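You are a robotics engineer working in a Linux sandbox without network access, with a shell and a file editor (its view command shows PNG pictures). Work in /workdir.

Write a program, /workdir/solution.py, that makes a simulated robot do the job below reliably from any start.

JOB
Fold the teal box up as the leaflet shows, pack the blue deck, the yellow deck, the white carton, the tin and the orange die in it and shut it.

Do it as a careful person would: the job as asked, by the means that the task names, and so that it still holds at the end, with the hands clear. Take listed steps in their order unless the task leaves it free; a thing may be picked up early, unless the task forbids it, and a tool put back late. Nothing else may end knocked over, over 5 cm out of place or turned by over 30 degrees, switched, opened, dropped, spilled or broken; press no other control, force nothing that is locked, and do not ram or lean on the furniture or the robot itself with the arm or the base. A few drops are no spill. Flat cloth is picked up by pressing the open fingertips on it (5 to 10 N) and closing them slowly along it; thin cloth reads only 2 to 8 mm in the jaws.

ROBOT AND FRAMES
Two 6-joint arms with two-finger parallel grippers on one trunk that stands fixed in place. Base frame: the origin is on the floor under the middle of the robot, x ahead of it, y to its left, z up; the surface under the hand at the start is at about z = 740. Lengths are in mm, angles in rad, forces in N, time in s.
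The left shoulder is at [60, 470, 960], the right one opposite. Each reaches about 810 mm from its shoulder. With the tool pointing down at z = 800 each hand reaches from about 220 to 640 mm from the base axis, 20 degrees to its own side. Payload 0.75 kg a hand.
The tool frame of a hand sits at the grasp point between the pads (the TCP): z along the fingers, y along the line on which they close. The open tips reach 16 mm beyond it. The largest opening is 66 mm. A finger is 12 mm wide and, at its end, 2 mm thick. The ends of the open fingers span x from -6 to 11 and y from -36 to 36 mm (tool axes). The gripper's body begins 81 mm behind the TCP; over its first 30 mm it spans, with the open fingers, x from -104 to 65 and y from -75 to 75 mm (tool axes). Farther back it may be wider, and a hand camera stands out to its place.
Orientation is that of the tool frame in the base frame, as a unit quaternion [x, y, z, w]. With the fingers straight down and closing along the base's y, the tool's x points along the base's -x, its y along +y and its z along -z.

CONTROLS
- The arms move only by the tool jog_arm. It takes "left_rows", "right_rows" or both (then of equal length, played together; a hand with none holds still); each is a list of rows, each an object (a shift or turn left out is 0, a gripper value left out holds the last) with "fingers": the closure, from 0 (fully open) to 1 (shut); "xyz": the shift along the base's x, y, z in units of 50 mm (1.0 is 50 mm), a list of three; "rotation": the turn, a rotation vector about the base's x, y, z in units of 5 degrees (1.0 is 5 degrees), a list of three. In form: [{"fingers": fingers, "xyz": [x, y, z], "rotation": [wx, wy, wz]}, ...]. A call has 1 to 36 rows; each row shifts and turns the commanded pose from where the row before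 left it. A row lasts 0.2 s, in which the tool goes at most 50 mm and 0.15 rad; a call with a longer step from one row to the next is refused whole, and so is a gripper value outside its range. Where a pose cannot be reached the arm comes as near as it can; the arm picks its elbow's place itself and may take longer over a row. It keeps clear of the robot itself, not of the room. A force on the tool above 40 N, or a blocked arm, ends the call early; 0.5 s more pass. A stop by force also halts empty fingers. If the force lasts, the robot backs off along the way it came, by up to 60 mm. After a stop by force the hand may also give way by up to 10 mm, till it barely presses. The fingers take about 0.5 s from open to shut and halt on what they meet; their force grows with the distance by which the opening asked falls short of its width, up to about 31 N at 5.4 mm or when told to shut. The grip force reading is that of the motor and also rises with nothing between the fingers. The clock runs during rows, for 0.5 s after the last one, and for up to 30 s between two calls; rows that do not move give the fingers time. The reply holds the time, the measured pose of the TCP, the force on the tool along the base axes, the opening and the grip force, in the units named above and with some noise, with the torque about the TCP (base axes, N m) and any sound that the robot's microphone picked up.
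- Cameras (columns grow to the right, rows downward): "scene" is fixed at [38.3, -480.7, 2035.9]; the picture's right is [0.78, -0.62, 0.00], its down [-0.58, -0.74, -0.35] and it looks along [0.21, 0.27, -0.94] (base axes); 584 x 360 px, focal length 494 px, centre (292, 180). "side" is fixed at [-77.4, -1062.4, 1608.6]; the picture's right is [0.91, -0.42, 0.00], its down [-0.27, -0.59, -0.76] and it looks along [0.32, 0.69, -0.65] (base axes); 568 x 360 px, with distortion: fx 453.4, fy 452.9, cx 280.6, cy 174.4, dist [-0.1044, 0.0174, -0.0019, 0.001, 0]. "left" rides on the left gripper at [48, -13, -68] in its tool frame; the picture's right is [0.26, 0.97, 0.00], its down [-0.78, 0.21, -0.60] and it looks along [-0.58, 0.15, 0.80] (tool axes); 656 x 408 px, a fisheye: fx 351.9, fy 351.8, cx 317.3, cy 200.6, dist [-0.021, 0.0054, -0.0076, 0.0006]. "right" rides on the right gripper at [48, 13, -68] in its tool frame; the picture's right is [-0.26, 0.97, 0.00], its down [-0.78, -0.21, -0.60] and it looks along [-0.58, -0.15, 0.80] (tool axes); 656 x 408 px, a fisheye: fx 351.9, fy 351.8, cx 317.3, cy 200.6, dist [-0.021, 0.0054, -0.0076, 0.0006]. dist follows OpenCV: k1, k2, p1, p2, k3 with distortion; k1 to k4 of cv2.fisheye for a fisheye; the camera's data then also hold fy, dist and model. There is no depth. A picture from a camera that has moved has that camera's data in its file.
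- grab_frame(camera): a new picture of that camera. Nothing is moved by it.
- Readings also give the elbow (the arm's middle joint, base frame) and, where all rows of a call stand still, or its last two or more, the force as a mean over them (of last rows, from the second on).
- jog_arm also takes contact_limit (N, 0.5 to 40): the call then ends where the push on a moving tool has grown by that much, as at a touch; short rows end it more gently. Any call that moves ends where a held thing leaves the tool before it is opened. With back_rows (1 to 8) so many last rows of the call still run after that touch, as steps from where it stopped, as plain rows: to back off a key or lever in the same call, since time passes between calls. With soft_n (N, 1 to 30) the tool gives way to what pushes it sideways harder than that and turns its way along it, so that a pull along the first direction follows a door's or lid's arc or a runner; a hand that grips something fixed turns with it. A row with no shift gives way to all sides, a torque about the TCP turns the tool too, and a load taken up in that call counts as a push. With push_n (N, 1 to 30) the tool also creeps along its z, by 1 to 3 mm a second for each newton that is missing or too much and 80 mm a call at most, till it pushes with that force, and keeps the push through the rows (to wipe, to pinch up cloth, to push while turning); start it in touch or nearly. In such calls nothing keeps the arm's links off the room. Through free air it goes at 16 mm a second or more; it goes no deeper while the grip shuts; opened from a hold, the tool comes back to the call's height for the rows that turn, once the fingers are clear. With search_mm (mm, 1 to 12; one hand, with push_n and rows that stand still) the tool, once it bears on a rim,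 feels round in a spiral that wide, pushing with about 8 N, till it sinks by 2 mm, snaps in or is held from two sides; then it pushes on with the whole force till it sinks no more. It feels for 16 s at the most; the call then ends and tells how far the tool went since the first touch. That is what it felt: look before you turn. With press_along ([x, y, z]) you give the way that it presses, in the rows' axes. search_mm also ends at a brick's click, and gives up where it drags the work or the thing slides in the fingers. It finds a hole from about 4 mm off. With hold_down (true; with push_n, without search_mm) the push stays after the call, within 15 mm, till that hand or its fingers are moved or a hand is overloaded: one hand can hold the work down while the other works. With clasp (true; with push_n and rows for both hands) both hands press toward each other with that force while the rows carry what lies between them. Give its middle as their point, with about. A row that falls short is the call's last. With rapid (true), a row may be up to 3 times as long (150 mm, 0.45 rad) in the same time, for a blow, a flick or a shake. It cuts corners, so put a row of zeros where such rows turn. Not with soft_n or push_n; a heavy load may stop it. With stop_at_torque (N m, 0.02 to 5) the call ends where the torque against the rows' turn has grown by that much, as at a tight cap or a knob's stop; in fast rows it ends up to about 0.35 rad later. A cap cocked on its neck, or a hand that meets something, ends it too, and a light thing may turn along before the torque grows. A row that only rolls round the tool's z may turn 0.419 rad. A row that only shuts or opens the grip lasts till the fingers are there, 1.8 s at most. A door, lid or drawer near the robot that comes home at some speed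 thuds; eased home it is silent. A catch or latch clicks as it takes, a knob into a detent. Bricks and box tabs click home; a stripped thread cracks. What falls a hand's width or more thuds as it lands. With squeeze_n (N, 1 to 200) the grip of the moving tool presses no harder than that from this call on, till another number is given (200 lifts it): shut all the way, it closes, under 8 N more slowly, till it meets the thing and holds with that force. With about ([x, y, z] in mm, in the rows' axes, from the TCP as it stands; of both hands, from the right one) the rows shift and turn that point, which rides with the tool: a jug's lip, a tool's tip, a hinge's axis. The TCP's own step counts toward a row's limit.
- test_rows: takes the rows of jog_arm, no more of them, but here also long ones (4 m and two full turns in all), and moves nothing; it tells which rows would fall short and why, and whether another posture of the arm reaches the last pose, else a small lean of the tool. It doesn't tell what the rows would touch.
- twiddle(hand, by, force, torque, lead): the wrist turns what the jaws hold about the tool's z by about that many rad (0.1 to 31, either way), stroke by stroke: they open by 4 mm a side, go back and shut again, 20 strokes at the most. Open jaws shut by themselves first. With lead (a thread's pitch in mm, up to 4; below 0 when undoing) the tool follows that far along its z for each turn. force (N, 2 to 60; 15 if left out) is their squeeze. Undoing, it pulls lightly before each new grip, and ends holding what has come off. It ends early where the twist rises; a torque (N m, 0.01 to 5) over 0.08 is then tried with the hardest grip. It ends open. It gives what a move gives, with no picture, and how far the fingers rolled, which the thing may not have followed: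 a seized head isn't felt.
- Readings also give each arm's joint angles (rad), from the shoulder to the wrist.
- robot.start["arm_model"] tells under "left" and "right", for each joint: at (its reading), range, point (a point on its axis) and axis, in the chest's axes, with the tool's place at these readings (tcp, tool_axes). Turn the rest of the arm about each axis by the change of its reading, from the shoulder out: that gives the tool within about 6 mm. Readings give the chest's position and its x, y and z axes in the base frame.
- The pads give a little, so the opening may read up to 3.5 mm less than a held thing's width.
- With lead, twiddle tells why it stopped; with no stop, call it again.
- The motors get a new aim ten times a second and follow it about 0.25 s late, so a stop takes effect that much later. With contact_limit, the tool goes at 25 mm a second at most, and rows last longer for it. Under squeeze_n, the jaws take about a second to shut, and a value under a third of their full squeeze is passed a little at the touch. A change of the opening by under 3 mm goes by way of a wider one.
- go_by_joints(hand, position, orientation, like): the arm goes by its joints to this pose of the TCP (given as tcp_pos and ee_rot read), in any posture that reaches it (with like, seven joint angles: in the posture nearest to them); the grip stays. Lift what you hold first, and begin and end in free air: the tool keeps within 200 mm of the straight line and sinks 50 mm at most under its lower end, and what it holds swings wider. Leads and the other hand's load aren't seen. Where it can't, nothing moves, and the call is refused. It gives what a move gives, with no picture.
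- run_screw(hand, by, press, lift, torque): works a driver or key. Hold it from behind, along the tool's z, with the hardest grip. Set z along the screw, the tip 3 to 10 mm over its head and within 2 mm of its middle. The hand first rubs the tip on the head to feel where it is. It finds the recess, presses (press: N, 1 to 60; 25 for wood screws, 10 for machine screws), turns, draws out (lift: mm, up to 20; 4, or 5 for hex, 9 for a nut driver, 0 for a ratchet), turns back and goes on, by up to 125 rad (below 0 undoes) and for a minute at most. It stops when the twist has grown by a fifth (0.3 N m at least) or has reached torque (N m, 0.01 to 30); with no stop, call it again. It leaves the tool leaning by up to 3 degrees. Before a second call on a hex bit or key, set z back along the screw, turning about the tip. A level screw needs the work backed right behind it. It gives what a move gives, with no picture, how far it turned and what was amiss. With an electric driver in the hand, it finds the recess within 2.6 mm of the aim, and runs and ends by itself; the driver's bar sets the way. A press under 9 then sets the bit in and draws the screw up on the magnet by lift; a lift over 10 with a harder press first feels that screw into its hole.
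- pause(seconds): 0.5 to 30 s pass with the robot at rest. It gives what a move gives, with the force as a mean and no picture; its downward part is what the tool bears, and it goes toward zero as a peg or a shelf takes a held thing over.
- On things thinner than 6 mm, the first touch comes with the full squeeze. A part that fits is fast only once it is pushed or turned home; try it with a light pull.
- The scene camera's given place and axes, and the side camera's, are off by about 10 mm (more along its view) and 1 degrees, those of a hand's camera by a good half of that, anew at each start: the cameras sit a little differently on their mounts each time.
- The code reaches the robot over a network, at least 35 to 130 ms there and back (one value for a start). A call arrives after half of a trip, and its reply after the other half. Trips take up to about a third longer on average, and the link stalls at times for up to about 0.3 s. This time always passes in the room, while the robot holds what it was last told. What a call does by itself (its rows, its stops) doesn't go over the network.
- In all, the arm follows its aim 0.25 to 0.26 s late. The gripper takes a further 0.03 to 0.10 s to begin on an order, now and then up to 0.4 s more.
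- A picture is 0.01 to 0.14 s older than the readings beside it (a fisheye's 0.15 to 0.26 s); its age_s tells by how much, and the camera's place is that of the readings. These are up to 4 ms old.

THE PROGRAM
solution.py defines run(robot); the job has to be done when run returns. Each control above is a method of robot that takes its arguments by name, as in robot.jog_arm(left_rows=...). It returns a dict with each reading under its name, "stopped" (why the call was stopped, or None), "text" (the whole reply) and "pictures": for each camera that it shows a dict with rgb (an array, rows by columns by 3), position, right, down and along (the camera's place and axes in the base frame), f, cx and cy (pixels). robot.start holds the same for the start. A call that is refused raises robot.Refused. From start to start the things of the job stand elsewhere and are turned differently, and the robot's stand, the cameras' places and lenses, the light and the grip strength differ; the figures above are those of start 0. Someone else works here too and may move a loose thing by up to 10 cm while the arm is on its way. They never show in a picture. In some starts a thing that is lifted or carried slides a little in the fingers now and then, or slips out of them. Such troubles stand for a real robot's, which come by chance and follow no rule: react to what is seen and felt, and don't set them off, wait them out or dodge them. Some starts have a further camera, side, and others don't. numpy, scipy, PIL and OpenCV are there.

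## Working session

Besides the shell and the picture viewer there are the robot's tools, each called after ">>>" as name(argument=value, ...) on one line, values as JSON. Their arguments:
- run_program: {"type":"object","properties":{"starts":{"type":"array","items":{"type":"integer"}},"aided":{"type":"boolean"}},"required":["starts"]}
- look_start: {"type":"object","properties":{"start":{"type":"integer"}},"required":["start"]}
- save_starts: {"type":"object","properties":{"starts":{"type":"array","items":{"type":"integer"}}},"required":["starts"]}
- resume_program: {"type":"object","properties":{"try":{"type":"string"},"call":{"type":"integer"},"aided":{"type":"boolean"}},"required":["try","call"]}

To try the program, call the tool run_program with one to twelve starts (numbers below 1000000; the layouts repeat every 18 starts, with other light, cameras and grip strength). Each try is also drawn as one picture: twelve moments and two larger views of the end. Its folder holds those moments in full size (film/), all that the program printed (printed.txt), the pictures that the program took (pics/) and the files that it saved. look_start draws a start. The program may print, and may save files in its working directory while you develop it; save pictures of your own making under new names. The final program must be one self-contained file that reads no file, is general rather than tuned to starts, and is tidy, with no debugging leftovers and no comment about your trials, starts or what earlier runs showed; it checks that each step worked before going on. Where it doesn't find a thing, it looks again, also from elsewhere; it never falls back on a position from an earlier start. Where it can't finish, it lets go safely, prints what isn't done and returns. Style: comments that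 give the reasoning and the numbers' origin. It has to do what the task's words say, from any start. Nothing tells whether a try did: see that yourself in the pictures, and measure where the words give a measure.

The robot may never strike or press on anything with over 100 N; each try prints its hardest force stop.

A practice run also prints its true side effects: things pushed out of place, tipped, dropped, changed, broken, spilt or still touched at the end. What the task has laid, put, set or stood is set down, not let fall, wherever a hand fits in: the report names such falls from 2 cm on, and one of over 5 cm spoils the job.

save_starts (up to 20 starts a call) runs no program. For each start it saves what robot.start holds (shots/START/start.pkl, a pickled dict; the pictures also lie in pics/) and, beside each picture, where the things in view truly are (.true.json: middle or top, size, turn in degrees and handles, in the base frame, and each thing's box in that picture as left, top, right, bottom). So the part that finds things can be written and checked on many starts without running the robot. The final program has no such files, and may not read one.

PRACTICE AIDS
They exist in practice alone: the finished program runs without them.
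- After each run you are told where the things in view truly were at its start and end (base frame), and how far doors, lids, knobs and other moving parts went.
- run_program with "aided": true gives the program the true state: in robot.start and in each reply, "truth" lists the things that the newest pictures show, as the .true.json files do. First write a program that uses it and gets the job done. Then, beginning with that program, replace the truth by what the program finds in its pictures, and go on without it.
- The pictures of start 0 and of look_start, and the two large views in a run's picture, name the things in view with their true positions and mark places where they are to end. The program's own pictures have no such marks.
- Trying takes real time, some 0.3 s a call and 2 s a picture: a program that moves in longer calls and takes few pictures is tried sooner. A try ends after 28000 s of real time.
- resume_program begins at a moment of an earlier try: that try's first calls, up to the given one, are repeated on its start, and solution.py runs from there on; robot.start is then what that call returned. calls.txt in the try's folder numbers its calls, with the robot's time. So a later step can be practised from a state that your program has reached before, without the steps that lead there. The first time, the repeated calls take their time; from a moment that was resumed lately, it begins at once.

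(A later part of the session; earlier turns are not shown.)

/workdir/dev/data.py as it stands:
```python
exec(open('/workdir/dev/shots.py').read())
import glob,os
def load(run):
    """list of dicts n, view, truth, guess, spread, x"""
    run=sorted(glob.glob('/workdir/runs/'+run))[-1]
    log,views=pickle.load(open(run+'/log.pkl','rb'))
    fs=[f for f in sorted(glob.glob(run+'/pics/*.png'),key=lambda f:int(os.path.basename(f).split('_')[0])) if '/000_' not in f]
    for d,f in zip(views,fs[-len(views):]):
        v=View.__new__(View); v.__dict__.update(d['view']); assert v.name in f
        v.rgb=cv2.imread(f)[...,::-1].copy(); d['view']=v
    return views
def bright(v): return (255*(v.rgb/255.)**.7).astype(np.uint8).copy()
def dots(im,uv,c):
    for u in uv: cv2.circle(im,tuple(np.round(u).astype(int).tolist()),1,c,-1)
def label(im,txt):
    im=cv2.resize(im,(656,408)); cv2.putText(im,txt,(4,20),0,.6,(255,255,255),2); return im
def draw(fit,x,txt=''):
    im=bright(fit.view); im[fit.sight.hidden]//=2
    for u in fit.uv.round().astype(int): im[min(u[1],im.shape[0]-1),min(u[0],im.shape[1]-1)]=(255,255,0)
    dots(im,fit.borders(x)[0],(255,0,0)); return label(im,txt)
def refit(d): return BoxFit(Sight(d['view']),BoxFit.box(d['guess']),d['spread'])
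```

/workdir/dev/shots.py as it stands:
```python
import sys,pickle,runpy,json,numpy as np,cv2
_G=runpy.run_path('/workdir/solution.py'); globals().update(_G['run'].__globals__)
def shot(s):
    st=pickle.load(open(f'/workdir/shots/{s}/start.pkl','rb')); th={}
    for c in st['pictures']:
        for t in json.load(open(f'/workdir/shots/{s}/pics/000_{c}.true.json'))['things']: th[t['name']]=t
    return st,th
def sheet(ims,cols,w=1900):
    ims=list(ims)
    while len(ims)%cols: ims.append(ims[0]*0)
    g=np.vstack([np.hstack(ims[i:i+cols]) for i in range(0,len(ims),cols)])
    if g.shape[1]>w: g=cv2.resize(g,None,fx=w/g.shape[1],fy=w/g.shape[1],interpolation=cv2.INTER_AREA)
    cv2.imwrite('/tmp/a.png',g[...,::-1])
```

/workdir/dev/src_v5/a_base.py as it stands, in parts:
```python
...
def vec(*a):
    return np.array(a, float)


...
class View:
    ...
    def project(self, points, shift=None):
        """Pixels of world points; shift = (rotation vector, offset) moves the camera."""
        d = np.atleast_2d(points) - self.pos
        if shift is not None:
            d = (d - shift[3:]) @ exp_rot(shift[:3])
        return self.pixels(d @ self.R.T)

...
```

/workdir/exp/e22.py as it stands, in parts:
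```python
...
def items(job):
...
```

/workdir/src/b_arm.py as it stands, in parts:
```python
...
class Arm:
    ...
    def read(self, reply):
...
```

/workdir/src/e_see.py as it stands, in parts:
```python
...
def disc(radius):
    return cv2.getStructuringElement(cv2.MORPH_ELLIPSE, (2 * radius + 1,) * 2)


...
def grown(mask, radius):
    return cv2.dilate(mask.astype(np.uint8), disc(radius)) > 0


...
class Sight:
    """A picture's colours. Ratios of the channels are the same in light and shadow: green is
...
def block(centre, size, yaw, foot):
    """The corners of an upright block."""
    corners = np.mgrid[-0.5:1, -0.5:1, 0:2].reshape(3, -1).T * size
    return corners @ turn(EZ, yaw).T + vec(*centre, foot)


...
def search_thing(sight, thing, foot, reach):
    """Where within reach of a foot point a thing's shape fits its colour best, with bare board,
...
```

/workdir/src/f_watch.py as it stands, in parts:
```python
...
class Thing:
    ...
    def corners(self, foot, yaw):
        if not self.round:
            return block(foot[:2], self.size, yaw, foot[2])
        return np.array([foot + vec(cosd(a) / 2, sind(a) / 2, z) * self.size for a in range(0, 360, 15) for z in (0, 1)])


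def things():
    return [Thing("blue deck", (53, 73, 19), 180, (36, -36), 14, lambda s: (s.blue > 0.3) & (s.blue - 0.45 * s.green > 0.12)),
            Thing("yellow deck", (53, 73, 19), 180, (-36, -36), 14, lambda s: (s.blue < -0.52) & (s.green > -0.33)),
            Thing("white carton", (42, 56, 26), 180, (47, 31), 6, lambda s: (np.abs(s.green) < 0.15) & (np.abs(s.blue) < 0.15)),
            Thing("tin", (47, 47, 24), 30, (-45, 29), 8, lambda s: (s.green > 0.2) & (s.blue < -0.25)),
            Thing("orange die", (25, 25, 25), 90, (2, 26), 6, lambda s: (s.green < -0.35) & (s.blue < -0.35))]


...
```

View /tmp/a.png

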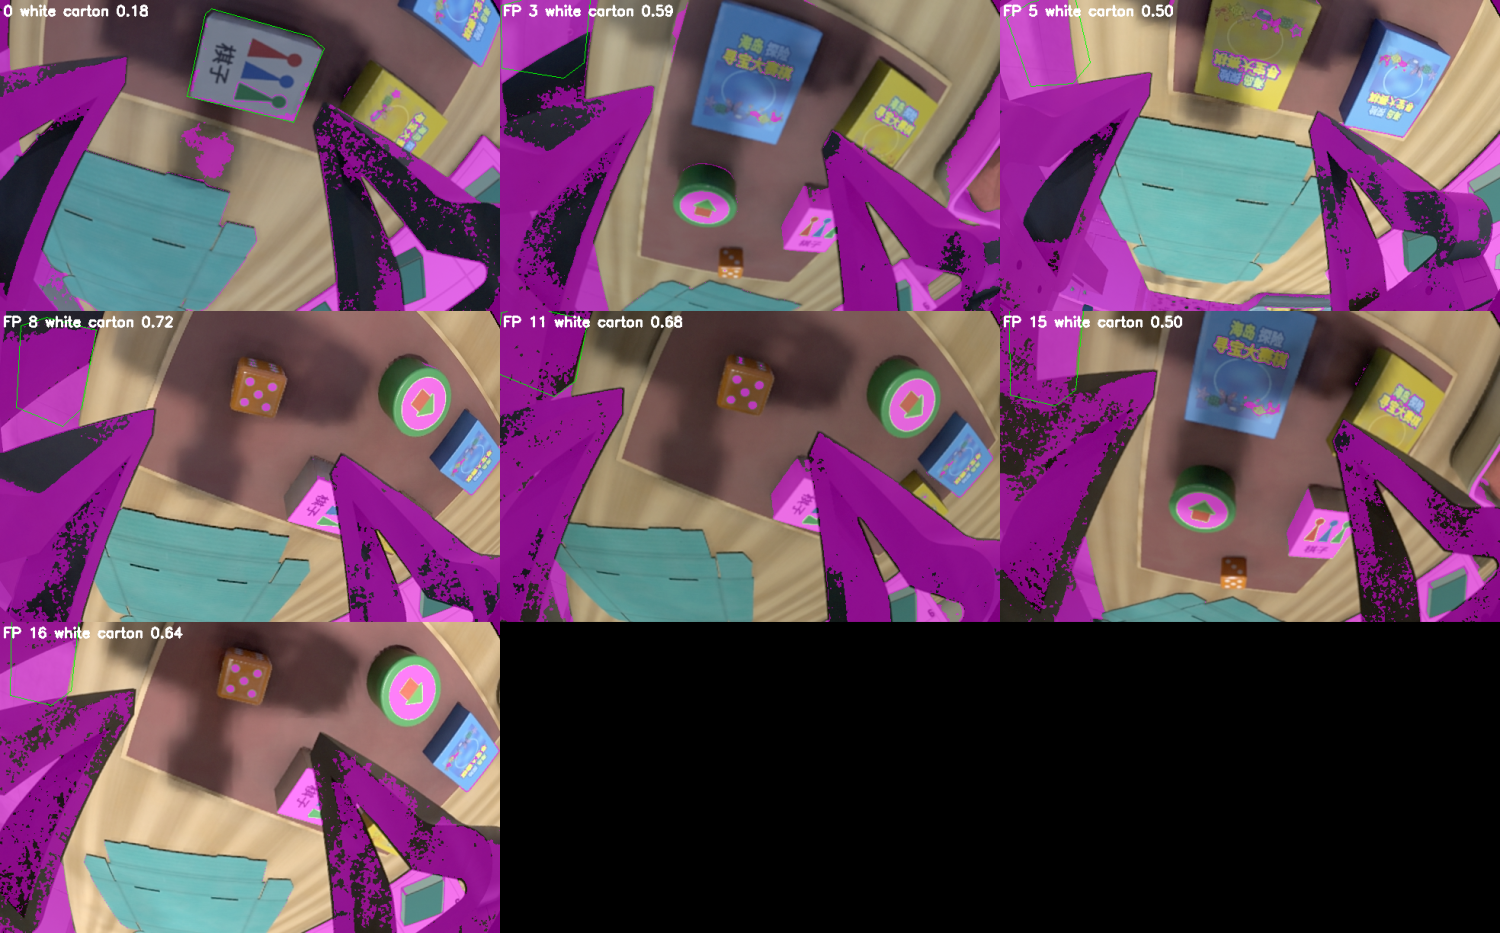

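```bash
cd /workdir; cat > /tmp/c.py <<'E'
exec(open('/workdir/dev/data.py').read())
C={}
def add(k,S,m):
    m=m&~S.hidden
    if m.sum()>150: C.setdefault(k,[]).append([np.percentile(a[m],[25,50,75]) for a in (S.green,S.blue,S.light)])
for s in (0,1,3,4,5,6,8,11,14,15,16,17):
    V=load(f'064_start{s}'); k=max(i for i,d in enumerate(V) if d['view'].name=='scene' and 'guess' in d and d['spread'][3]<1); T=dict(V[k]['truth'])
    for j,d in enumerate(V[k+1:k+7]):
        v=d['view']; T.update(d['truth'])
        if v.name=='right': break
        S=Sight(v); used=np.zeros(S.light.shape,np.uint8)
        def mask(c):
            m=np.zeros_like(used); cv2.fillConvexPoly(m,cv2.convexHull(v.project(c).astype(np.int32)),1); return m
        for th in things():
            t=T[th.name]; foot=vec(*t['centre'][:2],749); pl,sh=search_thing(S,th,foot,12); m=mask(th.corners(np.r_[pl[:2],749],pl[2] if sh>.5 else t['yaw'])); used|=m
            m2=(cv2.erode(m,disc(3))>0)
            if th.round: m2&=~(cv2.erode(m,disc(max(int(np.sqrt(m.sum())/7),4)))>0)
            if np.linalg.norm(v.tips[:2]-foot[:2])<40 or j==0: add(th.name,S,m2)
        t=T['red parts board']; b=mask(block(t['centre'][:2],vec(170,270,1),t['yaw'],749))>0; b&=~grown(used,12)
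        add('board',S,b)
        if b.sum()>500: add('board dark',S,b&(S.light<np.percentile(S.light[b&~S.hidden],8)))
for k,a in C.items():
    a=np.array(a); print('%-14s'%k,*['%s q25min %.2f med %.2f..%.2f q75max %.2f |'%(n,a[:,i,0].min(),a[:,i,1].min(),a[:,i,1].max(),a[:,i,2].max()) for i,n in enumerate('gbL')])
E
python3 /tmp/c.py
```

```text
blue deck      g q25min 0.14 med 0.27..0.49 q75max 0.56 | b q25min 0.22 med 0.26..0.61 q75max 0.65 | L q25min 78.71 med 83.59..247.37 q75max 253.88 |
yellow deck    g q25min -0.16 med -0.14..-0.03 q75max 0.01 | b q25min -0.98 med -0.87..-0.58 q75max -0.41 | L q25min 66.14 med 72.59..246.95 q75max 253.45 |
white carton   g q25min -0.07 med -0.05..0.09 q75max 0.10 | b q25min -0.12 med -0.11..0.17 q75max 0.18 | L q25min 69.40 med 88.25..252.89 q75max 254.80 |
tin            g q25min 0.15 med 0.25..0.59 q75max 0.74 | b q25min -0.55 med -0.48..-0.25 q75max -0.15 | L q25min 33.64 med 52.69..181.25 q75max 200.62 |
orange die     g q25min -0.63 med -0.58..-0.01 q75max -0.00 | b q25min -0.96 med -0.68..-0.13 q75max -0.08 | L q25min 61.56 med 74.68..254.66 q75max 254.89 |
board          g q25min -0.51 med -0.48..-0.33 q75max -0.31 | b q25min -0.14 med -0.09..0.13 q75max 0.20 | L q25min 30.47 med 39.62..150.68 q75max 158.33 |
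board dark     g q25min -0.56 med -0.53..-0.26 q75max -0.24 | b q25min -0.14 med -0.13..0.22 q75max 0.25 | L q25min 16.96 med 21.47..104.54 q75max 105.66 |
```

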